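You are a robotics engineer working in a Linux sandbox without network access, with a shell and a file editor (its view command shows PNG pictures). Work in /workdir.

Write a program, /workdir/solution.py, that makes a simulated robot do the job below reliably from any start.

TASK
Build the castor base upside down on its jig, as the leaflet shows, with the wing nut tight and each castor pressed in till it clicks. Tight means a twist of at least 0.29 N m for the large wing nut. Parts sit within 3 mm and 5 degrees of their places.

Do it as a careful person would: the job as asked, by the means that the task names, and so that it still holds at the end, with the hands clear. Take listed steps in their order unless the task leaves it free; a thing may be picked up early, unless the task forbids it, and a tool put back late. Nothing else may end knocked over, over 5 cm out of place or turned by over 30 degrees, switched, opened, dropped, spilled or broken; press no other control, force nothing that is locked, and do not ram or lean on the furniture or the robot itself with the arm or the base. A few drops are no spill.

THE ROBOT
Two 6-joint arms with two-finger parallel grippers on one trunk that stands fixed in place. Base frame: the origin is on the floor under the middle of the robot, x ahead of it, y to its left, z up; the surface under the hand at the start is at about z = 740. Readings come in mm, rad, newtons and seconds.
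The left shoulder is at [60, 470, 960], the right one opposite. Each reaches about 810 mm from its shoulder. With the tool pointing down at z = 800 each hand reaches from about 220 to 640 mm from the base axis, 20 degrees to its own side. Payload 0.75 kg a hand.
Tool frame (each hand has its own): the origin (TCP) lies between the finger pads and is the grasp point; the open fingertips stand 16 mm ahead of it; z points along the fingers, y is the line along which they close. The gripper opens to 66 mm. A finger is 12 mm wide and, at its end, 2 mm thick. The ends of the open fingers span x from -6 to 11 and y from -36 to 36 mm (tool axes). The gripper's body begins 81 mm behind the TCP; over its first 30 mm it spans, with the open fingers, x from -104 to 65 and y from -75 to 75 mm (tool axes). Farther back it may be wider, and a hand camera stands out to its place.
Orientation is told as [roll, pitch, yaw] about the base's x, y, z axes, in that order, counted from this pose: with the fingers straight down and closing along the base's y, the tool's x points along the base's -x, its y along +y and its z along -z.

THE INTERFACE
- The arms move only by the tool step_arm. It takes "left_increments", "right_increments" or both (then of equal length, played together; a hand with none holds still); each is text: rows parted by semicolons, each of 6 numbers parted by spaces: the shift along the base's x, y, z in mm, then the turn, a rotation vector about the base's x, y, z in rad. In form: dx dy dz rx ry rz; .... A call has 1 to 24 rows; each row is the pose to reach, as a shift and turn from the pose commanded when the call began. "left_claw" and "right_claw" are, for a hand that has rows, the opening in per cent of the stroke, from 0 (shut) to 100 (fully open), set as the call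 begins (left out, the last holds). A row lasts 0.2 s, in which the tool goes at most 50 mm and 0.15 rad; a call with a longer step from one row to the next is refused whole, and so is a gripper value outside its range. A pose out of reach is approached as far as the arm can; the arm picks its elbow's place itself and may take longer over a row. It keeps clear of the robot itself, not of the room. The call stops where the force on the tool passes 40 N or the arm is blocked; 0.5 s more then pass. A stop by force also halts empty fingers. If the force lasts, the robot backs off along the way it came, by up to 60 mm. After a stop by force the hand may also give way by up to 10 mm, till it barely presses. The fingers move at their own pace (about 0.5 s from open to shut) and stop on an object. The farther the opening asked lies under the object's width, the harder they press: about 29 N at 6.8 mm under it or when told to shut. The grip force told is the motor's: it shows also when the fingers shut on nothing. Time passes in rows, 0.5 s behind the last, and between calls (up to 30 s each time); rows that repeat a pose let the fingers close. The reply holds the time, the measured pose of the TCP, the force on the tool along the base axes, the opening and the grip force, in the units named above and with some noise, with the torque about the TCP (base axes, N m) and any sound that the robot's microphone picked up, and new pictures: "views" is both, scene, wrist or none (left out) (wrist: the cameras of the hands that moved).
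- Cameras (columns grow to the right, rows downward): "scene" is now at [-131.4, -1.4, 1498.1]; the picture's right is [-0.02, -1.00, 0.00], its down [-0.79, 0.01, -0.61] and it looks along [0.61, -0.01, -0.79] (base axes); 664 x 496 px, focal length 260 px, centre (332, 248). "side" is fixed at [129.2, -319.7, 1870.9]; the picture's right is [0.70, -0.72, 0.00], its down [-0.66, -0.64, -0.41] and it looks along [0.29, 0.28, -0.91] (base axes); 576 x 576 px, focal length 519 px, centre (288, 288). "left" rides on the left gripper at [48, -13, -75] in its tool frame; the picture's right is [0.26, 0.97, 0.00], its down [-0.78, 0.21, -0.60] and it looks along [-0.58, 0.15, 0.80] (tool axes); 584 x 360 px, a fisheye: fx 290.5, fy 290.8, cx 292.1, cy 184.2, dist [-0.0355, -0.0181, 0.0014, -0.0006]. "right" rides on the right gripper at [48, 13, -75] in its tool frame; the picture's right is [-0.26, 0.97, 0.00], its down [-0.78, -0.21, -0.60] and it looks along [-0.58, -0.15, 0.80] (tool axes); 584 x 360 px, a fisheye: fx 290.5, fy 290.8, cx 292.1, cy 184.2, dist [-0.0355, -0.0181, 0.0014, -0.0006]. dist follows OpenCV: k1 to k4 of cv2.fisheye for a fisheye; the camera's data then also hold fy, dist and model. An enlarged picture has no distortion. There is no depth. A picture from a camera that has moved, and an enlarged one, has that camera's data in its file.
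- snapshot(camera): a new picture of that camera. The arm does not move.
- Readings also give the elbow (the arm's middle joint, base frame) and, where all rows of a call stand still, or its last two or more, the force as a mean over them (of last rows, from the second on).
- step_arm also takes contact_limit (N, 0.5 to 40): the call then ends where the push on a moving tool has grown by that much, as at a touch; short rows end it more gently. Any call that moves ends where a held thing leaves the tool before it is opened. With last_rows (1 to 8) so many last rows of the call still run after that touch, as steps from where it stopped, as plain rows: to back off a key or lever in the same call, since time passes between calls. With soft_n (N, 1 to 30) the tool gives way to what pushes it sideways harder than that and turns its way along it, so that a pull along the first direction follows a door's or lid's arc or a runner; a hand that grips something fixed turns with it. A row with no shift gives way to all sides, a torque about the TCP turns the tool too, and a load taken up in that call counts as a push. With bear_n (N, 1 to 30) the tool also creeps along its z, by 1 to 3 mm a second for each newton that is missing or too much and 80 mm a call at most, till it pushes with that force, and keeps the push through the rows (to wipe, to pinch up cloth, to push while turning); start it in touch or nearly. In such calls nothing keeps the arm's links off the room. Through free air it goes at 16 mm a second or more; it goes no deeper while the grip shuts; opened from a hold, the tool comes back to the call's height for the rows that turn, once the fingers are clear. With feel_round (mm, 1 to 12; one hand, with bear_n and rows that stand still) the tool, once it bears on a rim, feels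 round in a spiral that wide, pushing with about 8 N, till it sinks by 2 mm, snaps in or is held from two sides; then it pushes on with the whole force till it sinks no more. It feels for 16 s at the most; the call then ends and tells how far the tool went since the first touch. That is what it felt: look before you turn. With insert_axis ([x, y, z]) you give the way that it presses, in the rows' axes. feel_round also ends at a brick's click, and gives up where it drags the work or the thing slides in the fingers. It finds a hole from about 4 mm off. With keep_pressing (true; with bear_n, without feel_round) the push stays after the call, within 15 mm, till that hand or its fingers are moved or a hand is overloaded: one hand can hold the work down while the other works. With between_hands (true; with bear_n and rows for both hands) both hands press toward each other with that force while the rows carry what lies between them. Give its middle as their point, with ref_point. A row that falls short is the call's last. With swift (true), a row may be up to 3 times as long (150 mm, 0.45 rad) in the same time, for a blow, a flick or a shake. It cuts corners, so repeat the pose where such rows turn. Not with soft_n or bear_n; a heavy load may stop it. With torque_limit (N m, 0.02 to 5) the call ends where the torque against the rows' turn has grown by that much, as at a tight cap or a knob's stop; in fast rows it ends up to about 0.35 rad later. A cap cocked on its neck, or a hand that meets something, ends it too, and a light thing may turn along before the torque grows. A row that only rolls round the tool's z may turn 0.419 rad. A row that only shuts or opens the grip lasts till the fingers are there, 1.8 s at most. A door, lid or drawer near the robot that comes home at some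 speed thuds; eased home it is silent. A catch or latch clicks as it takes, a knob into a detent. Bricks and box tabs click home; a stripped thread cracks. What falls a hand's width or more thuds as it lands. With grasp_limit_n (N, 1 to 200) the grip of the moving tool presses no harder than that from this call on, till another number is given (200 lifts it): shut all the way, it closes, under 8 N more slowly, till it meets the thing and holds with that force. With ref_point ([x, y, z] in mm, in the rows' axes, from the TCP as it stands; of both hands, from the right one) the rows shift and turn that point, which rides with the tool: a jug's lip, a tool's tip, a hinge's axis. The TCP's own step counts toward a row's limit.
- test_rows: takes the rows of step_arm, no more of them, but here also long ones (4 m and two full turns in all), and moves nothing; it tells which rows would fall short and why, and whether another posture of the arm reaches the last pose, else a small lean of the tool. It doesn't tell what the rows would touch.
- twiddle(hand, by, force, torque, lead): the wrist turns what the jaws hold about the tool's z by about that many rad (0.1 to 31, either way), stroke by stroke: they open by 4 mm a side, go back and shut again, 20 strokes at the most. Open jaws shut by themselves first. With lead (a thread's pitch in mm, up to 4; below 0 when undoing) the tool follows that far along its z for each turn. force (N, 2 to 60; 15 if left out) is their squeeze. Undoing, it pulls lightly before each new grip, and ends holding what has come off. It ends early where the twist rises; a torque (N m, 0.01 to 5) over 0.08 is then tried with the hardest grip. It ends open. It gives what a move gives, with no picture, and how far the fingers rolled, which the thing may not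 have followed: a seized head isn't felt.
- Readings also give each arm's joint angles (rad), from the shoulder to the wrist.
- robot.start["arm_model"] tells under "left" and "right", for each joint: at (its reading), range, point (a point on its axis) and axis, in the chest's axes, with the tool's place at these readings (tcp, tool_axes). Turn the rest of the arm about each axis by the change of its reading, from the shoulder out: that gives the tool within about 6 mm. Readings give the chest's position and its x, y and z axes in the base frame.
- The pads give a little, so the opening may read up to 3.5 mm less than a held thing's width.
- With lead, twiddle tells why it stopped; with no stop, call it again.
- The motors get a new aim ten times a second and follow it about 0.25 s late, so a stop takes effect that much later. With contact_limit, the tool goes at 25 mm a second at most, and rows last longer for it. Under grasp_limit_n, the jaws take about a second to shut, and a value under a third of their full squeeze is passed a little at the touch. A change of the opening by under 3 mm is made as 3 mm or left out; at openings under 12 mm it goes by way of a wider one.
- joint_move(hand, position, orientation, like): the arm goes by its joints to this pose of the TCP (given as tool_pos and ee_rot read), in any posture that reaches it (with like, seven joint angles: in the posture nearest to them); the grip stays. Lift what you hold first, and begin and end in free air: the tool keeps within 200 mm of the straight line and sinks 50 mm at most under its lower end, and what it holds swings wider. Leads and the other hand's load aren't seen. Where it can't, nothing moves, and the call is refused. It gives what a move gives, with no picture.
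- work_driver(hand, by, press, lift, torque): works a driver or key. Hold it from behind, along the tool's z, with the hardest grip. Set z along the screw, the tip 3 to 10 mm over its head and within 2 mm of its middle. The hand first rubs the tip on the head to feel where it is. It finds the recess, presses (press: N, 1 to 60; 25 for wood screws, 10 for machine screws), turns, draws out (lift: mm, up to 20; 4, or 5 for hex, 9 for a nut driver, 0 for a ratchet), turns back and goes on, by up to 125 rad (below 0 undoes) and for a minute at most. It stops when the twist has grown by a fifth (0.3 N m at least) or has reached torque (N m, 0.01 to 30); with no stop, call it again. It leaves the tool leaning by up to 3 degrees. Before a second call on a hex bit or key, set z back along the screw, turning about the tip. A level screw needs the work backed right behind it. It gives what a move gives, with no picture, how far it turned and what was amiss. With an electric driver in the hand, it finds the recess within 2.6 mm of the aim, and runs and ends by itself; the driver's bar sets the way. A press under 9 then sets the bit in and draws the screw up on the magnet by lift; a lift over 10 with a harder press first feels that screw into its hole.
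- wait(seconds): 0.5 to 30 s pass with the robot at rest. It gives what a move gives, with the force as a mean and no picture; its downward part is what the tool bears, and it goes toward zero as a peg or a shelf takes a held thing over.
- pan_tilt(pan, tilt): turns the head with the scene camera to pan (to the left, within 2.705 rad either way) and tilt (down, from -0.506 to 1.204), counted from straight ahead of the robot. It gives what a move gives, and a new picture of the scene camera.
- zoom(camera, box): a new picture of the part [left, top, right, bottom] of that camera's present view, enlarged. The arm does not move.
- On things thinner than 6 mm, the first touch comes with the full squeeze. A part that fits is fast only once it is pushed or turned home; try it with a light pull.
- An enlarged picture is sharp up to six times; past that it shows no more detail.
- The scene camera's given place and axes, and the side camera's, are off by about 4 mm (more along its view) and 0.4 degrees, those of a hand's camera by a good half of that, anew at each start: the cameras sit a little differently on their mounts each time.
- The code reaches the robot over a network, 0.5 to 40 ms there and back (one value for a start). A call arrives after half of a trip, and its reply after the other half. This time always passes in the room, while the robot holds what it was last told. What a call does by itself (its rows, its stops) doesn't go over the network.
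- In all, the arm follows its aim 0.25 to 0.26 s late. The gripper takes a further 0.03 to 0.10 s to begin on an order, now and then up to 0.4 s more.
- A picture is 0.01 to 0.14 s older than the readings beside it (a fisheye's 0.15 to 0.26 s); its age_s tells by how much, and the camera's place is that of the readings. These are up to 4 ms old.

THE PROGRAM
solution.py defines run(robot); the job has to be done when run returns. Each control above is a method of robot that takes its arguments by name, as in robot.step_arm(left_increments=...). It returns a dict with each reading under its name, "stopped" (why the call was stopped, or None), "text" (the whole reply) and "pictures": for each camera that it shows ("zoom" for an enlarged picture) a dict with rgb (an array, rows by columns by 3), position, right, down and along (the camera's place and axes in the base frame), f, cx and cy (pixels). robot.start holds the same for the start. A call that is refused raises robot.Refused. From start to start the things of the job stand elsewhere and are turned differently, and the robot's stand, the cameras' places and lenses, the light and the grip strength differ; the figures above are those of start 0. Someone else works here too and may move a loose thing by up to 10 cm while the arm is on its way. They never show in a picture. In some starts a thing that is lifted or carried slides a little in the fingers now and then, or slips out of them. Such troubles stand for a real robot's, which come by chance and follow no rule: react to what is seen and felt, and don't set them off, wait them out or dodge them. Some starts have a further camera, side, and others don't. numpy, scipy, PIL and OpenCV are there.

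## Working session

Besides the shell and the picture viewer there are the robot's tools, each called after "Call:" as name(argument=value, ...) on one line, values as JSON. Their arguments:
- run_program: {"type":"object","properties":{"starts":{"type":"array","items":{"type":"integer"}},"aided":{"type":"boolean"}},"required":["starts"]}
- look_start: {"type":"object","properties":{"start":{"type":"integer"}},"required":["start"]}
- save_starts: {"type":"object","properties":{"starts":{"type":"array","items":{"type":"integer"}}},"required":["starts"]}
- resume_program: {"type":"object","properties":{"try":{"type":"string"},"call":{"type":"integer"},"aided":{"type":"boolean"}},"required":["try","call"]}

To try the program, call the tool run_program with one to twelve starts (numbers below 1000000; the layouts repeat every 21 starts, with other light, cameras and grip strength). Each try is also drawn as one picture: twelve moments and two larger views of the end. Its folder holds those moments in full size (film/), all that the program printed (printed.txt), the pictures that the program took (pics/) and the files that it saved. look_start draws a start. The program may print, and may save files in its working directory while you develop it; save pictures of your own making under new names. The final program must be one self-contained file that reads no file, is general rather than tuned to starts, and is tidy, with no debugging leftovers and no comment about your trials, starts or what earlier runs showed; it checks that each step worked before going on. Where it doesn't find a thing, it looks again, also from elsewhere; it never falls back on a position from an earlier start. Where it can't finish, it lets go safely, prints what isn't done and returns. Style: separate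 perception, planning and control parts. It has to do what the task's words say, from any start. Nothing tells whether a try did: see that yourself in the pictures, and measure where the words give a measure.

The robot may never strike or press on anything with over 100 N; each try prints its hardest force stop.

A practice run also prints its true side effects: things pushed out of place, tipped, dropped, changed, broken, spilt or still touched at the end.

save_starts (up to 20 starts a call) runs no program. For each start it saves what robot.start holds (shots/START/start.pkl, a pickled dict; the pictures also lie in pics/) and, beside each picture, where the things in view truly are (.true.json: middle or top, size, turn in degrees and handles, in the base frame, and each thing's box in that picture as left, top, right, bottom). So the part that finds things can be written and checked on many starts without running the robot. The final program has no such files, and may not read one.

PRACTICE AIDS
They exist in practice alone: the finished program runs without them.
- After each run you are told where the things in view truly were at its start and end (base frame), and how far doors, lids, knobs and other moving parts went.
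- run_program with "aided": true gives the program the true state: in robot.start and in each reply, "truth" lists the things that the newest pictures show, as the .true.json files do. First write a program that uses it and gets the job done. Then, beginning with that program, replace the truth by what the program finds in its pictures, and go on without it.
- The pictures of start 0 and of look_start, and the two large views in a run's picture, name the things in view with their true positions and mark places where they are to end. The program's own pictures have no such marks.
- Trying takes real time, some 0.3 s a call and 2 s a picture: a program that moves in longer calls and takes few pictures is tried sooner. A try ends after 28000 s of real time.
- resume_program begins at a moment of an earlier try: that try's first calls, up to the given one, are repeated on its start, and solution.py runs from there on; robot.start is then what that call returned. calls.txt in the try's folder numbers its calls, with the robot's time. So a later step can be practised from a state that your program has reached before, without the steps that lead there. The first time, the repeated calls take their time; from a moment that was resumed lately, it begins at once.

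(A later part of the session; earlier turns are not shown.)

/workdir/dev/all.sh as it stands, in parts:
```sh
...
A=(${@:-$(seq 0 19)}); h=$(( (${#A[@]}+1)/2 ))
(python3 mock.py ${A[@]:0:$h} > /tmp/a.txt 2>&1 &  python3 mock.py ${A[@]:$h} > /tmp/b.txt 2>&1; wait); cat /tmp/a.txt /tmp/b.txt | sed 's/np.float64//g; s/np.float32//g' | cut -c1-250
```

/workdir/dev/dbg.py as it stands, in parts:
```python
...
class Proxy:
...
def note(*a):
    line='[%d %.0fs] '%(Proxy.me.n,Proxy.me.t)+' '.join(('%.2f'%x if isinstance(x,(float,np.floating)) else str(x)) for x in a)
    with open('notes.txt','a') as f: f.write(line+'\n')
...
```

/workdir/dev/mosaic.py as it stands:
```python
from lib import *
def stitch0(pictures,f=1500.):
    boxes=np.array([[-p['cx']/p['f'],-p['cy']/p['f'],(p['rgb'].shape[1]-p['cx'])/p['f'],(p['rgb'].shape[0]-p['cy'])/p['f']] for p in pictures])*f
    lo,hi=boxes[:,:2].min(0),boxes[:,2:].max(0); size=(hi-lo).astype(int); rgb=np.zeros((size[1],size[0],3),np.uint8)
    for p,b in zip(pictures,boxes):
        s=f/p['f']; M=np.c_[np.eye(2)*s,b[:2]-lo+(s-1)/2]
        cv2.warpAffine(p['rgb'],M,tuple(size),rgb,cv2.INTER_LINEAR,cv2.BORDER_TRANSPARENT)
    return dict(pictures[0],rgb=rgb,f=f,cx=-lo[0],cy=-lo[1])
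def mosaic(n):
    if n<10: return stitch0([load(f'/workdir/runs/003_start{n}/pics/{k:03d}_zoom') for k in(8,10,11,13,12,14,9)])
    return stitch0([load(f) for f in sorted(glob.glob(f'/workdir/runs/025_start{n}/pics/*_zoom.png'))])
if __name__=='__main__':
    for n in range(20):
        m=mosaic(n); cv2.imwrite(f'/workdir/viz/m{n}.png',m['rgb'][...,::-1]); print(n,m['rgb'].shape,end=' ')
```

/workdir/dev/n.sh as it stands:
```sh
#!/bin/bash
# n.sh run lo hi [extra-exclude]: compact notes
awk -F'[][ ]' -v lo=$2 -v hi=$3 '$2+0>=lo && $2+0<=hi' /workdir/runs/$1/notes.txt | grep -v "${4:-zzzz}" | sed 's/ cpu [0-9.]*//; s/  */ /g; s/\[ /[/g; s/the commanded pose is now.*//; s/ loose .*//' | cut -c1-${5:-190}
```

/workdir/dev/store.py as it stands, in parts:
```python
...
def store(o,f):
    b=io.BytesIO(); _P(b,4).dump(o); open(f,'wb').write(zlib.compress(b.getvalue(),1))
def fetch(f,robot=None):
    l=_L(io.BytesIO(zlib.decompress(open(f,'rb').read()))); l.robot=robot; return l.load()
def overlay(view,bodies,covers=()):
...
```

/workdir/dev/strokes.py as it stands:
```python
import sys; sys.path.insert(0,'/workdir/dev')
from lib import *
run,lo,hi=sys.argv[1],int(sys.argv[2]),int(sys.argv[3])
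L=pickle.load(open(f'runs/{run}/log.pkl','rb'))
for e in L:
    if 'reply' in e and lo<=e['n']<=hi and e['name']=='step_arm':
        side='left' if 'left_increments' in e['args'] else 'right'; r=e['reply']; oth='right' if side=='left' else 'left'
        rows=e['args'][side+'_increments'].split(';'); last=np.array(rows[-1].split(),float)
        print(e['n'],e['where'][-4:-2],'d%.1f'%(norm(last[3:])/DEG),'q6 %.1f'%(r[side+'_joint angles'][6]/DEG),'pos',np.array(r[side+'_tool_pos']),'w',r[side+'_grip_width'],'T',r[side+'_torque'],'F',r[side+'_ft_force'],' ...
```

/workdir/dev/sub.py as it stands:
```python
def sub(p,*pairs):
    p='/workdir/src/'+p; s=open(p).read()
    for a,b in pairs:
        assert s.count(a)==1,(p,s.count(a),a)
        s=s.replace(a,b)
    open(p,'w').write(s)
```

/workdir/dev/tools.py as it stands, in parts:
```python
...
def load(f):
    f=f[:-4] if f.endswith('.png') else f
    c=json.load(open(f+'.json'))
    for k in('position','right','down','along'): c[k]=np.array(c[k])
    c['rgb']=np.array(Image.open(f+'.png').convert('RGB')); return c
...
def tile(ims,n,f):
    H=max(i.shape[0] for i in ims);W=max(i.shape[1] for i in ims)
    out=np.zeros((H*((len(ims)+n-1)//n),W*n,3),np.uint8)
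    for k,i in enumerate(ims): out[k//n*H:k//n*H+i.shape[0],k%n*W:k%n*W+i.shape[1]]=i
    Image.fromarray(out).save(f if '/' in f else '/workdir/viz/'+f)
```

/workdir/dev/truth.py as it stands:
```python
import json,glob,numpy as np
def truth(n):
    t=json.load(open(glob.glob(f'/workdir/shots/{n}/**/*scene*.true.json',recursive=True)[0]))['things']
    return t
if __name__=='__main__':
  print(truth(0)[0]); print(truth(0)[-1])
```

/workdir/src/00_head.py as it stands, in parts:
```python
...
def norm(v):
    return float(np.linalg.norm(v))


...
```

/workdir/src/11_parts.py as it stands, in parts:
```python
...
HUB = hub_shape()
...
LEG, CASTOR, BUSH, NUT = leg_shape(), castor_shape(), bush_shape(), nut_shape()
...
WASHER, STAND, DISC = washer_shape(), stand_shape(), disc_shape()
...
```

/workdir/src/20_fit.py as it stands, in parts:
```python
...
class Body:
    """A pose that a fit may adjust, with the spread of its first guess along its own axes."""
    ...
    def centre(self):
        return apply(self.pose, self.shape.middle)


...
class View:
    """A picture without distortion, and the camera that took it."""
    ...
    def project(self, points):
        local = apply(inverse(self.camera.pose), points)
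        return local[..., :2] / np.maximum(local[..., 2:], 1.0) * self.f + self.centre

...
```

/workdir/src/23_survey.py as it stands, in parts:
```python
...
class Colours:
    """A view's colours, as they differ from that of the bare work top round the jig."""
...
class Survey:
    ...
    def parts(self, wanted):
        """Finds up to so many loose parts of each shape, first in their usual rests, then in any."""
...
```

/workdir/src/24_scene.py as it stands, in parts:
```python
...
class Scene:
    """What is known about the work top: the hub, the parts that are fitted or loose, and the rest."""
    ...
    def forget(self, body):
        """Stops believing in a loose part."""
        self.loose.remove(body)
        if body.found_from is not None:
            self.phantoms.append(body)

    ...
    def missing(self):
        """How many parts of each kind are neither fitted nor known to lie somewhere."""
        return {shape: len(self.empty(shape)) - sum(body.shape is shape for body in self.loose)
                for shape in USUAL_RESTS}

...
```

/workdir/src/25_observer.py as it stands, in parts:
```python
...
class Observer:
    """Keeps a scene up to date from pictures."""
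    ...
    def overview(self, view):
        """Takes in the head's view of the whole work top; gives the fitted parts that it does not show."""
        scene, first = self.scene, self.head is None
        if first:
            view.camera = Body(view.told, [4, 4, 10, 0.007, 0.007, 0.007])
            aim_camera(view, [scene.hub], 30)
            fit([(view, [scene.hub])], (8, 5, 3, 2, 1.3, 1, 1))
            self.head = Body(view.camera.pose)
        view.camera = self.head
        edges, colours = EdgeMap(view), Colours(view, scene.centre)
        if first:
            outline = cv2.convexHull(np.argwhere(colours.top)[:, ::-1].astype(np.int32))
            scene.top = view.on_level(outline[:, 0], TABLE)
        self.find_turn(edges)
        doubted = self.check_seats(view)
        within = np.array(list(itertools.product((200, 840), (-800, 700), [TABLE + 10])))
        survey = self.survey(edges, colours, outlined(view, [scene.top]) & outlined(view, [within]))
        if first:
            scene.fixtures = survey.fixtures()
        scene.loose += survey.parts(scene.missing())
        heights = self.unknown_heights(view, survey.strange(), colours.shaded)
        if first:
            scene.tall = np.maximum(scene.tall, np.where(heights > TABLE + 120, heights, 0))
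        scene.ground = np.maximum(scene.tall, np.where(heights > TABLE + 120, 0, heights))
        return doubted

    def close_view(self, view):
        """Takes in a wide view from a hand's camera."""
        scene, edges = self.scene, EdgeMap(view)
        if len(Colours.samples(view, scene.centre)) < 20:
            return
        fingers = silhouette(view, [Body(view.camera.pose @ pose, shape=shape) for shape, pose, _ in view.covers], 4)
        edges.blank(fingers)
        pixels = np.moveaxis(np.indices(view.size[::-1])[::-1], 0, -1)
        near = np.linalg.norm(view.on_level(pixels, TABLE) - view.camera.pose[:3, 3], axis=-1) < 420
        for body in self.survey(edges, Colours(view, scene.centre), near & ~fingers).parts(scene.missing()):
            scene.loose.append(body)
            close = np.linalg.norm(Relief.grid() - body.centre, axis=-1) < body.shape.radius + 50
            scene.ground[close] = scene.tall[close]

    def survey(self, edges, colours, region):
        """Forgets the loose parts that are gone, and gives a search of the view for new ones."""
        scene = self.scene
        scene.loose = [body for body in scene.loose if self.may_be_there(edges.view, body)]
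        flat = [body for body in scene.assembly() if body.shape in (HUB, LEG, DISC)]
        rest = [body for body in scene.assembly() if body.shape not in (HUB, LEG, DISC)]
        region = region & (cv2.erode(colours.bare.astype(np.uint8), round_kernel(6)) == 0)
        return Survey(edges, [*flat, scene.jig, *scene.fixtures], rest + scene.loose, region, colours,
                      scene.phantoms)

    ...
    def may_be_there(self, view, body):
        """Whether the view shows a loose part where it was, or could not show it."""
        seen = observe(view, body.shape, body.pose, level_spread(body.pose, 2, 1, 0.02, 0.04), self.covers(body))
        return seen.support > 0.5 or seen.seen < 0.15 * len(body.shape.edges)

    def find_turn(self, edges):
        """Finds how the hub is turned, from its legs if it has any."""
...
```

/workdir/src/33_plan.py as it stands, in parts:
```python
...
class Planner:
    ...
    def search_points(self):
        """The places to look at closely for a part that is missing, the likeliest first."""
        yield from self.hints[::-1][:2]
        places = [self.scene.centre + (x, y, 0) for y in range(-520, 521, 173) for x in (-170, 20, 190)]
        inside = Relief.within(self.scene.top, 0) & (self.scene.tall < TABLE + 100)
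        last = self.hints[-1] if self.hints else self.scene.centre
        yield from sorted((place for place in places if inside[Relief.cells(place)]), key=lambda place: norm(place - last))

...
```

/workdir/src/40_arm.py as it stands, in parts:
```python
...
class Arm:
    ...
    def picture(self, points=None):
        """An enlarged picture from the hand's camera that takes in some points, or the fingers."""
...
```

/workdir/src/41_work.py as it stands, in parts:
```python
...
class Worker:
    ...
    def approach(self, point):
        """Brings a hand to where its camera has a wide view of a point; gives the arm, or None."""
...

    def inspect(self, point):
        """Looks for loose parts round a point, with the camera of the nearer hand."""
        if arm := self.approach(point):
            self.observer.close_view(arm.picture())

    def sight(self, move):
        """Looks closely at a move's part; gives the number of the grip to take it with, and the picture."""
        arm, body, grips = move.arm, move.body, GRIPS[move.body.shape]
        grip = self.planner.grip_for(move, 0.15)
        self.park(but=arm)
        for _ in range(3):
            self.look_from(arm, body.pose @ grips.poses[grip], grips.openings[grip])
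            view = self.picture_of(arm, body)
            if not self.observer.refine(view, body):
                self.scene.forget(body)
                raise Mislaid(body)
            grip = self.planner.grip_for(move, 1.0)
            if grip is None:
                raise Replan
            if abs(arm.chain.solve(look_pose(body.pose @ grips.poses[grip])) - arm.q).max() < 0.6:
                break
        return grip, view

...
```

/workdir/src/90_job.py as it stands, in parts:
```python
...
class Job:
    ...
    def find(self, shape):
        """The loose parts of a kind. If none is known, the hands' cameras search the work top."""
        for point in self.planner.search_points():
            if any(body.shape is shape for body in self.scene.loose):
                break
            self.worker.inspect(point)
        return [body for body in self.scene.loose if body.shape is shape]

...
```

```bash
cd /workdir; cat > dev/reg.py <<'E'
import sys; sys.path.insert(0,'/workdir/dev')
from mosaic import *
from truth import truth
NAMES={'stool leg':LEG,'castor bush':BUSH,'clamp disc':DISC,'clamp washer':WASHER,'stool castor':CASTOR}
def check(tag,n,sc,t0):
    out=[]; left=list(sc.loose)
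    for t in truth(n%21):
        s=NAMES.get(t['name'])
        if s:
            m=np.array(t['middle']); bs=[b for b in left if b.shape is s]
            b=min(bs,key=lambda b:norm(b.centre-m)) if bs else None
            d=norm(b.centre-m) if b else 999
            if d>(17 if s is CASTOR else 9): out.append((s.name,m.round().tolist(),round(d)))
    t=sc.top-sc.centre
    print(tag,'%.0fs'%(time.time()-t0),'top',t[:,0].min().round(),t[:,0].max().round(),t[:,1].min().round(),t[:,1].max().round(),'area %.2f'%(cv2.contourArea(np.float32(np.c_[t[:,0].clip(None,340),t[:,1]]))/595/1200),'fix',len(sc.fixtures),'miss',{s.name:c for s,c in sc.missing().items() if c},out,'weak',[(b.shape.name,round(b.support,2)) for b in sc.loose if b.support<.6],flush=True)
for a in sys.argv[1:]:
    t0=time.time()
    if a.isdigit():
        n=int(a); v=View(mosaic(n)); sc=Scene(Body(pickle.load(open(f'/workdir/dev/scene{n}.pkl','rb'))['hub'],shape=HUB)); Observer(sc).overview(v)
    else:
        n=int(a.split('start')[1]); o,v,_=fetch(sorted(glob.glob(a+'/o/*overview*'))[0]); sc=o.scene; sc.phantoms=[]; o.overview(v)
    check(a,n,sc,t0)
E
export OMP_NUM_THREADS=1; (python3 dev/reg.py $(seq 0 16) > /tmp/r1.txt 2>&1 &  python3 dev/reg.py 17 18 19 runs/029* runs/035* runs/036* > /tmp/r2.txt 2>&1; wait); cat /tmp/r1.txt /tmp/r2.txt | sed 's/np.float64//g'
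```

```text
Traceback (most recent call last):
  File "/workdir/dev/reg.py", line 22, in <module>
    check(a,n,sc,t0)
    ~~~~~^^^^^^^^^^^
  File "/workdir/dev/reg.py", line 10, in check
    m=np.array(t['middle']); bs=[b for b in left if b.shape is s]
               ~^^^^^^^^^^
KeyError: 'middle'
Traceback (most recent call last):
  File "/workdir/dev/reg.py", line 22, in <module>
    check(a,n,sc,t0)
    ~~~~~^^^^^^^^^^^
  File "/workdir/dev/reg.py", line 10, in check
    m=np.array(t['middle']); bs=[b for b in left if b.shape is s]
               ~^^^^^^^^^^
KeyError: 'middle'
```

```bash
cd /workdir; python3 dev/truth.py | cut -c1-400
```

```text
{'name': 'stool leg', 'centre': [405.0, 237.0, 760.0], 'size': [178.0, 36.0, 40.0], 'yaw': 5.0, 'tilt': 0, 'foot_top_z': [740.0, 780.0], 'box': [251, 235, 265, 282]}
{'name': 'stool castor', 'centre': [536.0, -255.0, 761.0], 'size': [46.0, 17.0, 56.0], 'yaw': 74.0, 'tilt': 90, 'foot_top_z': [753.0, 770.0], 'box': [387, 220, 400, 234]}
```

```bash
cd /workdir; sed -i "s/t\['middle'\]/t['centre']/" dev/reg.py; export OMP_NUM_THREADS=1; (python3 dev/reg.py $(seq 0 16) > /tmp/r1.txt 2>&1 &  python3 dev/reg.py 17 18 19 runs/029* runs/035* runs/036* > /tmp/r2.txt 2>&1; wait); cat /tmp/r1.txt /tmp/r2.txt | sed 's/np.float64//g'
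```

```text
0 8s top -256.0 428.0 -601.0 598.0 area 0.98 fix 4 miss {} [] weak []
1 8s top -254.0 437.0 -600.0 598.0 area 0.99 fix 4 miss {} [] weak []
2 7s top -255.0 441.0 -601.0 599.0 area 0.99 fix 4 miss {} [('leg', [346.0, 357.0, 760.0], 9)] weak []
3 7s top -253.0 438.0 -600.0 598.0 area 0.99 fix 4 miss {} [] weak []
4 6s top -256.0 441.0 -602.0 599.0 area 1.00 fix 4 miss {} [] weak []
5 6s top -255.0 439.0 -601.0 598.0 area 0.99 fix 4 miss {} [('bush', [712.0, -389.0, 752.0], 11), ('castor', [629.0, -486.0, 761.0], 19)] weak []
6 5s top -254.0 433.0 -600.0 598.0 area 0.98 fix 4 miss {} [] weak []
7 5s top -256.0 441.0 -606.0 599.0 area 1.00 fix 4 miss {} [] weak []
8 5s top -254.0 434.0 -600.0 598.0 area 0.98 fix 4 miss {} [] weak []
9 6s top -255.0 441.0 -600.0 600.0 area 0.99 fix 4 miss {} [] weak []
10 6s top -254.0 400.0 -599.0 599.0 area 1.00 fix 3 miss {} [('bush', [653.0, -498.0, 752.0], 117)] weak []
11 8s top -257.0 431.0 -600.0 601.0 area 1.00 fix 3 miss {} [('bush', [663.0, -288.0, 752.0], 162)] weak []
12 7s top -254.0 428.0 -600.0 598.0 area 1.00 fix 3 miss {} [] weak [('castor', 0.54)]
13 5s top -258.0 382.0 -599.0 599.0 area 1.00 fix 3 miss {} [] weak []
14 7s top -254.0 416.0 -600.0 599.0 area 1.00 fix 3 miss {} [] weak [('castor', 0.52)]
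15 5s top -255.0 431.0 -599.0 600.0 area 1.00 fix 3 miss {} [] weak []
16 6s top -256.0 409.0 -600.0 599.0 area 1.00 fix 3 miss {} [] weak []
17 7s top -255.0 420.0 -600.0 599.0 area 1.00 fix 3 miss {} [] weak []
18 6s top -254.0 365.0 -599.0 598.0 area 1.00 fix 3 miss {} [] weak []
19 9s top -254.0 416.0 -599.0 600.0 area 1.00 fix 3 miss {} [] weak []
runs/029_start21 7s top -258.0 438.0 -601.0 601.0 area 0.99 fix 4 miss {} [] weak []
runs/029_start26 6s top -259.0 446.0 -601.0 600.0 area 1.00 fix 4 miss {} [('bush', [712.0, -389.0, 752.0], 9), ('clamp disc', [764.0, -290.0, 748.0], 9)] weak []
runs/029_start28 6s top -254.0 424.0 -600.0 598.0 area 1.00 fix 4 miss {} [] weak []
runs/029_start37 6s top -254.0 437.0 -600.0 598.0 area 1.00 fix 4 miss {} [] weak []
runs/035_start24 4s top -255.0 421.0 -599.0 599.0 area 1.00 fix 4 miss {} [] weak []
runs/035_start34 5s top -257.0 434.0 -599.0 599.0 area 1.00 fix 4 miss {} [] weak []
runs/035_start39 5s top -256.0 431.0 -599.0 599.0 area 1.00 fix 4 miss {} [] weak []
runs/035_start47 6s top -260.0 431.0 -601.0 600.0 area 1.00 fix 4 miss {} [('bush', [712.0, -389.0, 752.0], 9), ('clamp disc', [764.0, -290.0, 748.0], 9)] weak []
runs/036_start42 6s top -257.0 437.0 -601.0 600.0 area 1.00 fix 4 miss {} [] weak []
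runs/036_start43 7s top -262.0 447.0 -602.0 601.0 area 1.00 fix 4 miss {} [('bush', [543.0, -489.0, 765.0], 9), ('bush', [655.0, -466.0, 752.0], 9)] weak []
runs/036_start49 7s top -254.0 439.0 -600.0 598.0 area 1.00 fix 4 miss {} [] weak [('bush', 0.59)]
runs/036_start68 5s top -259.0 431.0 -601.0 600.0 area 1.00 fix 4 miss {} [('bush', [712.0, -389.0, 752.0], 9), ('clamp disc', [764.0, -290.0, 748.0], 9)] weak []
```

```bash
cd /workdir; cat > dev/t3.py <<'E'
import sys; sys.path.insert(0,'/workdir/dev')
args=sys.argv[1:]; sys.argv=sys.argv[:1]
from p1 import *
ims=[]
for n,p in((10,(653,-498,752)),(11,(663,-288,752))):
    v=View(mosaic(n)); sc=Scene(Body(pickle.load(open(f'/workdir/dev/scene{n}.pkl','rb'))['hub'],shape=HUB)); Observer(sc).overview(v)
    print(n,[(b.centre,round(b.support,2)) for b in sc.loose if b.shape is BUSH],sc.missing().values())
    im=overlay(v,sc.loose); c=v.project(np.array(p,float)).astype(int); ims.append(cv2.resize(im[c[1]-130:c[1]+130,c[0]-150:c[0]+150],None,fx=2,fy=2))
tile(ims,2,'a.png')
E
OMP_NUM_THREADS=1 python3 dev/t3.py
```

```text
10 [(array([ 454.8, -304.9,  751.8]), 0.74), (array([ 748.3, -430.9,  751.4]), 0.74), (array([ 309.4, -286.7,  751.8]), 0.72), (array([ 445.6, -585.9,  751.8]), 0.7), (array([ 651.7, -499.9,  751.6]), 0.71)] dict_values([0, 0, 0, 0, 0, 0])
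11 [(array([ 349.5, -171.6,  763.3]), 0.71), (array([ 514.1, -665.9,  751.8]), 0.73), (array([ 502. , -269.4,  763.2]), 0.71), (array([ 493.2, -610.3,  751.4]), 0.69), (array([ 687.1, -296.4,  754.2]), 0.61)] dict_values([0, 0, 0, 0, 0, 0])
```

View /workdir/viz/a.png

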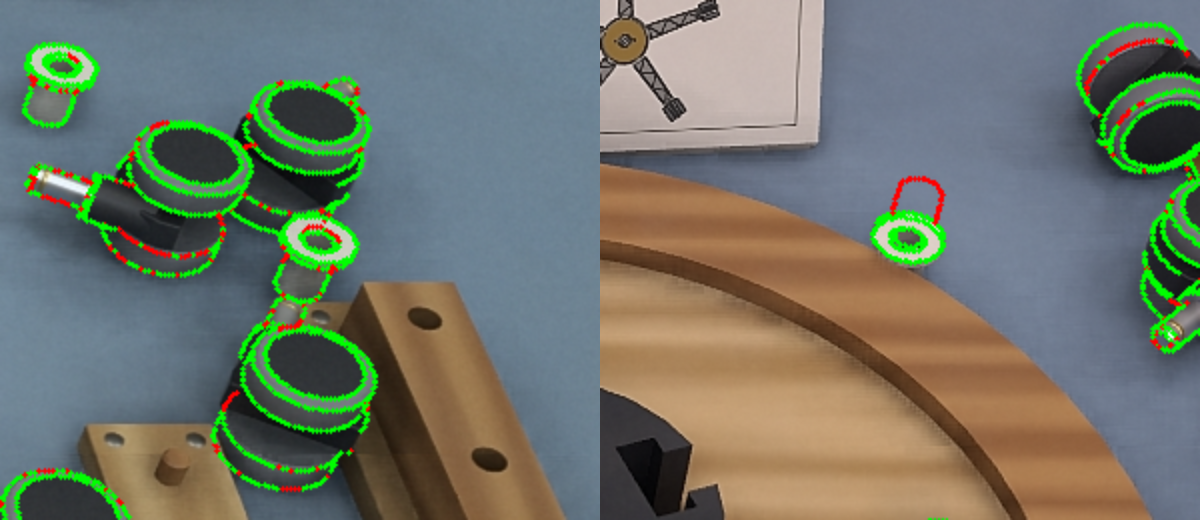

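```bash
cd /workdir/dev; python3 - <<'E'
from sub import sub
sub('25_observer.py',
('''        self.find_turn(edges)
''','''        self.find_turn(edges)
        scene.loose = [body for body in scene.loose if self.may_be_there(view, body)]
'''),
('''        """Forgets the loose parts that are gone, and gives a search of the view for new ones."""
        scene = self.scene
        scene.loose = [body for body in scene.loose if self.may_be_there(edges.view, body)]
''','''        """A search of a view for loose parts that are not known yet."""
        scene = self.scene
'''),
('''    def close_view(self, view):
        """Takes in a wide view from a hand's camera."""''','''    def close_view(self, view, shape):
        """Searches a wide view from a hand's camera for the missing parts of a kind."""'''),
('''        for body in self.survey(edges, Colours(view, scene.centre), near & ~fingers).parts(scene.missing()):
''','''        survey = self.survey(edges, Colours(view, scene.centre), near & ~fingers)
        for body in survey.parts({shape: scene.missing()[shape]}):
'''))
sub('41_work.py',
('''    def inspect(self, point):
        """Looks for loose parts round a point, with the camera of the nearer hand."""
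        if arm := self.approach(point):
            self.observer.close_view(arm.picture())
''','''    def inspect(self, point, shape):
        """Looks for loose parts of a kind round a point, with the camera of the nearer hand."""
        if arm := self.approach(point):
            self.observer.close_view(arm.picture(), shape)
'''),
('''                self.scene.forget(body)
''','''                self.scene.forget(body)
                self.inspect(body.centre, body.shape)
'''))
sub('90_job.py',('self.worker.inspect(point)','self.worker.inspect(point, shape)'))
E
cd ..; ls runs/036_start43/st | tail -14 | tr '\n' ' '; cat > dev/after.py <<'E'
def UPGRADE(j):
    sc=j.scene; j.searches=0
    if not hasattr(sc,'phantoms'): sc.phantoms=[]
    for b in sc.loose:
        if not hasattr(b,'found_from'): b.found_from=None
E
cat > /tmp/x.py <<'E'
def AFTER(j):
    UPGRADE(j); w=j.worker; w.survey()
    for k,p in enumerate(list(j.planner.search_points())):
        if p[1]<j.scene.centre[1]+10:
            arm=w.approach(p); note('point',p,arm and arm.side)
            if arm: store((w.observer,arm.picture(),(p,)),'o/%04d_wide.pkl'%Proxy.me.n)
    j.surveyed=None
UNTIL=lambda j:(NUT,0) in j.scene.fitted and j.scene.tight
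E
dev/mk.sh "$(cat dev/after.py)" "$(cat /tmp/x.py)" "Job.TROUBLES=4" "RESUME='/workdir/runs/036_start43/st/0468.pkl'"
```

```text
0417.pkl 0439.pkl 0468.pkl 0482.pkl 0484.pkl 0496.pkl 0508.pkl 0520.pkl 0532.pkl 0544.pkl 0556.pkl 0568.pkl 0580.pkl 0592.pkl built
```

Call:
resume_program(try="036_start43", call=468)

```text
start 43: the program ran to its end; ended at 786 s after 228 calls; force stops 0; side effects: none; picture: runs/037_start43/film.png
truly, at the start (base frame, mm): stool leg middle [298.0, 334.0, 760.0], turned 112.0 degrees; castor bush middle [543.0, -489.0, 765.0], turned -34.0 degrees; stool leg middle [389.0, 298.0, 760.0], turned -90.0 degrees; castor bush middle [398.0, -108.0, 764.0], turned -103.0 degrees; stool leg middle [448.0, 234.0, 760.0], turned 93.0 degrees; castor bush middle [335.0, -461.0, 752.0], turned 110.0 degrees; stool leg middle [535.0, 260.0, 760.0], turned 93.0 degrees; castor bush middle [655.0, -466.0, 752.0], turned 89.0 degrees; stool leg middle [679.0, 219.0, 760.0], turned -97.0 degrees; castor bush middle [661.0, -114.0, 764.0], turned 138.0 degrees; clamp disc middle [625.0, -338.0, 748.0], turned -65.0 degrees; clamp washer middle [330.0, -350.0, 763.0], turned -90.0 degrees; stool castor middle [620.0, -593.0, 761.0], turned -118.0 degrees; stool castor middle [273.0, -498.0, 761.0], turned 147.0 degrees; stool castor middle [671.0, -286.0, 761.0], turned 53.0 degrees; stool castor middle [442.0, -602.0, 761.0], turned 86.0 degrees
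truly, at the end (base frame, mm): stool leg middle [498.0, 37.0, 782.0], turned 92.0 degrees; castor bush middle [543.0, -489.0, 765.0], turned -34.0 degrees; stool leg middle [430.0, -186.0, 782.0], turned -125.0 degrees; castor bush middle [470.0, -350.0, 752.0], turned -69.0 degrees; stool leg middle [574.0, -184.0, 782.0], turned -53.0 degrees; castor bush middle [335.0, -461.0, 752.0], turned 110.0 degrees; stool leg middle [616.0, -46.0, 782.0], turned 20.0 degrees; castor bush middle [655.0, -466.0, 752.0], turned 89.0 degrees; stool leg middle [383.0, -50.0, 782.0], turned 164.0 degrees; castor bush middle [407.0, -342.0, 752.0], turned -110.0 degrees; clamp disc middle [500.0, -85.0, 810.0], turned -24.0 degrees; clamp washer middle [500.0, -86.0, 819.0], turned 54.0 degrees; stool castor middle [620.0, -593.0, 761.0], turned -118.0 degrees; stool castor middle [273.0, -498.0, 761.0], turned 147.0 degrees; stool castor middle [527.0, -344.0, 761.0], turned 21.0 degrees; stool castor middle [442.0, -602.0, 761.0], turned 86.0 degrees
Trying again: the fingers did not close on the washer as planned.
```

```bash
cd /workdir; dev/n.sh 037_start43 468 700 "sync\|find_load\|find_support" 170 | cut -c1-170; python3 dev/strokes.py 037_start43 590 700 | grep -v "w 6[56]" | cut -c1-140 | tail -32
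```

```text
[482 546s] overview turned -124.0 fitted 6 missing {}
[485 554s] point [498.7 -89.9 819.9] right
[487 556s] point [518.4 -90. 740. ] right
[491 559s] point [328.4 -90. 740. ] right
[495 563s] point [518.4 -263. 740. ] right
[499 566s] point [688.4 -90. 740. ] right
[503 570s] point [328.4 -263. 740. ] right
[507 574s] point [688.4 -263. 740. ] right
[511 578s] point [518.4 -436. 740. ] right
[515 582s] point [328.4 -436. 740. ] right
[519 586s] point [688.4 -436. 740. ] right
[523 589s] point [518.4 -609. 740. ] right
[527 593s] point [328.4 -609. 740. ] right
[531 597s] point [688.4 -609. 740. ] right
[546 600s] overview turned -124.0 fitted 6 missing {}
[546 600s] MOVE right washer [499.5 -89.1 827.1] cost 5.7 
[550 609s] refine washer s0.79 n112 d[-0.2 -0.4 0.8 -0. 0.1 0.1] 
[550 609s] seated_slot hub s0.66 n103 d[0.4 -0.5 0.4 0.1 -0. 0. ] None
[554 613s] grasp 220 tilt 8 q [0.67 0.98 0.7 0.14 1.4 -0.01] miss [-1.5 1.7 -1.5 0.4 0. 0.2] width 0.0 of 30.0 F [-2.7 -2.1 -0.3]
[554 613s] TROUBLE Trouble the fingers did not close on the washer as planned ['fit_one', '_', 'carry_out', '_', 'grasp']
[569 619s] overview turned -124.1 fitted 6 missing {}
[569 619s] MOVE right washer [498.7 -87.9 819. ] cost 5.8 
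[573 628s] refine washer s0.75 n102 d[-1.1 -0.4 0.9 0.6 -0.5 -0. ] 
[573 628s] seated_slot hub s0.70 n146 d[-0.7 0.2 0.5 -0. 0. -0. ] 0
[573 628s] FITTED washer 0
[573 628s] MOVE right wing nut [533.5 -634.5 752.4] cost 0.3 
[577 634s] refine wing nut s0.71 n174 d[0.3 0.5 1.4 0.9 -0.7 0.8] 
[577 634s] seated_slot None
[581 638s] grasp 50 tilt 16 q [-0.42 0.72 1.56 0.36 0.73 -1.27] miss [1.4 -0.4 1.4 -0.2 -0.3 0.1] width 21.3 of 23.0 F [-3.4 1.6 2.5]
[582 639s] lift [-1.2 -1. 29.1 -0. 0.3 -0.2] res 4.80
[586 645s] look miss [-2.1 -1.3 13.3] rot [0.1 0.3 -0. ] F [-3.1 -3.5 -1.5] w 21.3 m 113
[593 650s] look miss [0.3 0.4 5.9] rot [0.1 0.2 0. ] F [2. 2.5 -0.6] w 21.3 m 121
[595 651s] look miss [0. -0.1 0.8] rot [-0.2 -0.2 -0.2] F [-2.7 -1.4 11.1] w 21.3 m 130
[596 652s] release [498.1 -89.3 827.8] off [0. -0. 0.8 -0.1 -0.2 -0.2] tilt 16 q [0.78 0.76 1.13 -0.18 1. 0.68] F [-3.9 -3. 12.3]
[600 655s] find_released wing nut s0.74 n180 d[-0.4 -0.5 0.9 -0.2 -0.1 -0.2] 
[600 655s] seated_slot hub s0.71 n189 d[-0.8 -0.8 0.5 0.1 -0.1 0. ] 0
[600 655s] FITTED wing nut 0
[606 666s] find_leg leg s0.82 n276 d[-1.2 0.5 0.7 0. -0. -0.1] 
[616 678s] find_nut clamp disc s0.66 n244 d[-0.2 -0.2 1. 0.1 -0. -0. ] 7.29
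[623 689s] stroke False False
[624 689s] find_nut clamp disc s0.64 n220 d[1.1 -0.6 0.9 -0.4 -0.5 -0. ] 6.33
[629 698s] stroke False False
[630 698s] find_nut clamp disc s0.65 n217 d[0.9 -0.8 1. -0.3 -0.5 -0. ] 5.62
[635 708s] stroke False False
[636 708s] find_nut clamp disc s0.65 n218 d[0.4 -0.4 1. -0.1 -0.2 -0. ] 4.69
[641 716s] stroke False False
[642 716s] find_nut clamp disc s0.68 n220 d[0.5 -0.5 0.9 -0.2 -0.5 -0. ] 4.03
[647 725s] stroke False False
[648 725s] find_nut clamp disc s0.66 n218 d[1. -0.5 1. -0.2 -0.4 -0. ] 3.38
[652 733s] stroke False False
[653 733s] find_nut clamp disc s0.68 n219 d[0.8 -1.2 0.9 -0.3 -0.4 -0. ] 2.61
[658 742s] stroke False False
[659 742s] find_nut clamp disc s0.68 n217 d[1.5 -1.7 0.9 -0.3 -0.5 -0. ] 1.49
[664 750s] stroke False False
[665 750s] find_nut clamp disc s0.67 n217 d[-0.5 -1.1 0.7 -0.1 -0.1 -0. ] 1.11
[669 758s] stroke False False
[670 758s] find_nut clamp disc s0.68 n215 d[-1.1 -1.2 0.9 -0.3 -0.4 -0. ] 0.15
[692 779s] stroke True True
[693 779s] find_nut clamp disc s0.70 n219 d[0.6 -0.3 1. -0.2 -0.5 -0. ] -0.37
[696 786s] END
609 ['line', 'trace'] d0.8 q6 140.6 pos [492.9 116.6 795.6] w 60.1 T [-0.04, -0.05, 0.03] F [-4.5, 3.7, 1.2] |  [ 336.9 -550.2 1080.1] 43.3 
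610 ['reach', 'settle'] d0.3 q6 140.2 pos [491.5 116.9 796.6] w 60.1 T [-0.01, -0.08, 0.0] F [-3.8, 1.8, 0.0] |  [ 336.8 -550.2 1080. ] 43.3
611 ['step', 'tighten'] d0.0 q6 140.1 pos [491.7 116.6 796.9] w 33.0 T [0.05, 0.09, -0.02] F [-2.9, 1.7, 0.3] |  [ 336.8 -550.2 1080. ] 43.3
612 ['line', 'trace'] d0.3 q6 139.8 pos [492.2 116.4 796.5] w 33.0 T [0.12, 0.13, -0.06] F [-3.9, 3.8, 3.0] |  [ 336.8 -550.2 1079.9] 43.3 
621 ['stroke', 'roll'] d56.9 q6 168.4 pos [498.2 -80.4 849.4] w 24.6 T [-0.13, 0.12, 0.04] F [2.8, 2.9, 1.1] |  [494.  116.9 796.6] 33.0 
627 ['stroke', 'roll'] d130.2 q6 168.2 pos [498.1 -81.6 847.1] w 26.2 T [-0.01, -0.03, 0.02] F [-1.1, -0.8, -0.7] |  [494.2 116.8 796.6] 33.
633 ['stroke', 'roll'] d125.7 q6 168.1 pos [497.  -79.2 846.9] w 26.0 T [-0.11, 0.05, 0.05] F [2.1, 2.3, 3.3] |  [494.2 116.4 796.6] 33.0 
639 ['stroke', 'roll'] d133.7 q6 168.5 pos [497.6 -81.7 846.9] w 26.2 T [0.08, -0.08, 0.08] F [-2.4, -0.6, 0.1] |  [494.3 116.5 796.6] 33.0 
645 ['stroke', 'roll'] d124.5 q6 168.5 pos [497.6 -82.3 845.8] w 25.7 T [-0.05, 0.05, 0.03] F [-1.7, -1.9, 0.5] |  [494.3 116.4 796.5] 33.0 
650 ['stroke', 'roll'] d128.0 q6 168.4 pos [497.3 -81.6 845.8] w 26.0 T [-0.02, 0.0, 0.05] F [-1.2, -0.3, 0.1] |  [494.4 116.4 796.6] 33.0 
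656 ['stroke', 'roll'] d126.8 q6 168.5 pos [497.2 -81.5 845.6] w 26.2 T [0.03, -0.1, 0.05] F [-4.9, -6.3, 0.0] |  [494.4 116.4 796.6] 33.0 
662 ['stroke', 'roll'] d125.7 q6 168.5 pos [496.6 -81.8 843.4] w 26.0 T [0.03, 0.0, 0.05] F [-1.4, -1.9, -0.1] |  [494.4 116.3 796.4] 33.0 
667 ['stroke', 'roll'] d132.5 q6 168.6 pos [496.8 -81.4 842.9] w 23.3 T [-0.02, 0.12, 0.04] F [-0.1, -0.6, 0.5] |  [494.4 116.3 796.4] 33.0 
673 ['stroke', 'roll'] d14.3 q6 -47.7 pos [496.8 -80.9 843.2] w 26.0 T [-0.01, 0.07, -0.01] F [-2.5, -1.6, 0.1] |  [494.4 116.3 796.4] 33.0 
674 ['stroke', 'roll'] d14.3 q6 -33.5 pos [496.9 -80.9 843.3] w 26.0 T [-0.02, 0.09, 0.0] F [-2.0, -2.4, 1.0] |  [494.4 116.3 796.4] 33.0 
675 ['stroke', 'roll'] d14.3 q6 -19.2 pos [496.8 -81.1 843.4] w 26.0 T [0.08, -0.06, -0.05] F [-5.6, -4.6, -0.5] |  [494.4 116.3 796.4] 33.0
676 ['stroke', 'roll'] d14.3 q6 -5.4 pos [498.5 -80.9 843.8] w 26.2 T [-0.04, 0.04, 0.07] F [1.6, 1.4, 1.2] |  [494.4 116.3 796.5] 33.0 
677 ['stroke', 'roll'] d14.3 q6 9.2 pos [499.9 -81.4 843.6] w 26.4 T [-0.06, 0.09, 0.03] F [5.2, 4.0, 2.0] |  [494.4 116.3 796.4] 33.0 
678 ['stroke', 'roll'] d14.3 q6 23.1 pos [499.3 -82.2 843.7] w 26.2 T [-0.13, 0.07, 0.05] F [1.7, 0.6, 1.4] |  [494.4 116.3 796.4] 33.0 
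679 ['stroke', 'roll'] d14.3 q6 37.9 pos [499.2 -82.1 843.6] w 26.4 T [0.1, -0.07, 0.08] F [-1.8, -1.4, 0.2] |  [494.4 116.3 796.4] 33.0 
680 ['stroke', 'roll'] d14.3 q6 52.0 pos [498.9 -82.2 843.5] w 26.2 T [0.07, -0.15, 0.06] F [-2.6, -2.9, 0.1] |  [494.4 116.3 796.4] 33.0 
681 ['stroke', 'roll'] d14.3 q6 66.1 pos [498.5 -82.  843.5] w 26.2 T [-0.06, 0.04, 0.07] F [0.8, -0.2, 1.7] |  [494.5 116.3 796.4] 33.0 
682 ['stroke', 'roll'] d14.3 q6 80.5 pos [498.3 -82.1 843.5] w 26.4 T [-0.05, -0.02, 0.06] F [0.8, -0.9, 1.2] |  [494.5 116.3 796.4] 33.0 
683 ['stroke', 'roll'] d14.3 q6 95.0 pos [498.2 -82.3 843.4] w 26.4 T [-0.1, 0.05, 0.02] F [1.6, 0.1, 2.0] |  [494.5 116.3 796.4] 33.0 
684 ['stroke', 'roll'] d14.3 q6 109.6 pos [498.2 -82.4 843.3] w 24.4 T [-0.12, 0.13, 0.04] F [0.9, 1.2, 1.8] |  [494.5 116.4 796.4] 33.0 
685 ['stroke', 'roll'] d14.3 q6 123.6 pos [498.  -82.4 843.2] w 24.2 T [-0.05, -0.06, 0.06] F [-0.7, -0.5, 2.0] |  [494.6 116.5 796.4] 32.8 
686 ['stroke', 'roll'] d14.3 q6 137.2 pos [497.8 -82.3 842.9] w 24.2 T [-0.05, -0.08, 0.15] F [-4.6, -3.7, 0.8] |  [494.5 116.5 796.4] 32.8 
687 ['stroke', 'roll'] d14.3 q6 149.8 pos [497.6 -81.5 843.1] w 25.3 T [-0.37, -0.02, 0.4] F [-2.2, -1.1, 3.7] |  [494.6 116.5 796.4] 32.8 
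688 ['stroke', 'roll'] d6.9 q6 156.0 pos [497.4 -81.2 843.3] w 26.0 T [-0.48, 0.18, 0.56] F [1.3, 0.8, 3.1] |  [494.6 116.5 796.4] 32.8 
689 ['stroke', 'roll'] d6.9 q6 162.6 pos [496.9 -80.8 843.6] w 23.5 T [-0.11, 0.12, 0.67] F [-1.8, -4.1, -1.4] |  [494.7 116.5 796.5] 32.8 
690 ['stroke', 'roll'] d2.3 q6 163.3 pos [496.9 -80.6 843.6] w 23.3 T [-0.21, 0.45, 0.87] F [-0.3, -1.8, 1.2] |  [494.8 116.6 796.5] 32.8 
696 ['step', 'tighten'] d0.0 q6 138.7 pos [494.8 116.3 796.5] w 59.8 T [0.07, -0.03, 0.01] F [0.4, -1.1, -0.7] |  [ 337.6 -550.4 1080.4] 65.
```

```bash
cd /workdir && ls && wc -l src/*.py && ls dev && ls runs | tail -8
```

```text
__pycache__
dev
pics
runs
shots
solution.py
src
start0
viz
   125 src/00_head.py
   130 src/10_shape.py
   228 src/11_parts.py
    35 src/12_fittings.py
   213 src/20_fit.py
    48 src/21_relief.py
   151 src/22_search.py
   242 src/23_survey.py
   116 src/24_scene.py
   240 src/25_observer.py
    82 src/26_calib.py
   110 src/30_kin.py
   146 src/31_space.py
   104 src/32_grips.py
   296 src/33_plan.py
   282 src/40_arm.py
   493 src/41_work.py
   150 src/90_job.py
  3191 total
after.py
all.sh
base.py
c1.py
cal.pkl
cam0.pkl
castor0.pkl
d1.py
d2.py
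d3.py
d4.py
d5.py
dbg.py
dbg_old.py
e_1.py
e_10.py
e_11.py
e_12.py
e_13.py
e_2.py
e_3.py
e_4.py
e_5.py
e_6.py
e_7.py
e_8.py
e_9.py
e_cal.py
e_cal2.py
e_fric.py
e_jit.py
e_model.py
e_survey.py
first0.pkl
first1.pkl
first10.pkl
first11.pkl
first12.pkl
first13.pkl
first14.pkl
first15.pkl
first16.pkl
first17.pkl
first18.pkl
first19.pkl
first2.pkl
first3.pkl
first4.pkl
first5.pkl
first6.pkl
first7.pkl
first8.pkl
first9.pkl
h1.py
k1.py
l1.py
leg.pkl
lib.py
m_cal.py
m_castor.py
m_err.py
m_finger.py
m_fric.py
m_grip.py
m_hub.py
m_hub2.py
m_j2.py
m_joint.py
m_k.py
m_leaf.py
m_leg.py
m_play.py
m_rack.py
m_rack2.py
m_sat.py
m_small.py
m_tau.py
mk.sh
mock.py
mosaic.py
n.sh
old_kin.py
p1.py
p2.py
r_load.py
reg.py
scene0.pkl
scene1.pkl
scene10.pkl
scene11.pkl
scene12.pkl
scene13.pkl
scene14.pkl
scene15.pkl
scene16.pkl
scene17.pkl
scene18.pkl
scene19.pkl
scene2.pkl
scene3.pkl
scene4.pkl
scene5.pkl
scene6.pkl
scene7.pkl
scene8.pkl
scene9.pkl
sim.py
six.py
store.py
strokes.py
stuck.py
sub.py
t.py
t1.py
t2.py
t3.py
tools.py
tops.py
truth.py
v1.py
x1.py
x2.py
xb.py
035_start34
035_start39
035_start47
036_start42
036_start43
036_start49
036_start68
037_start43
```

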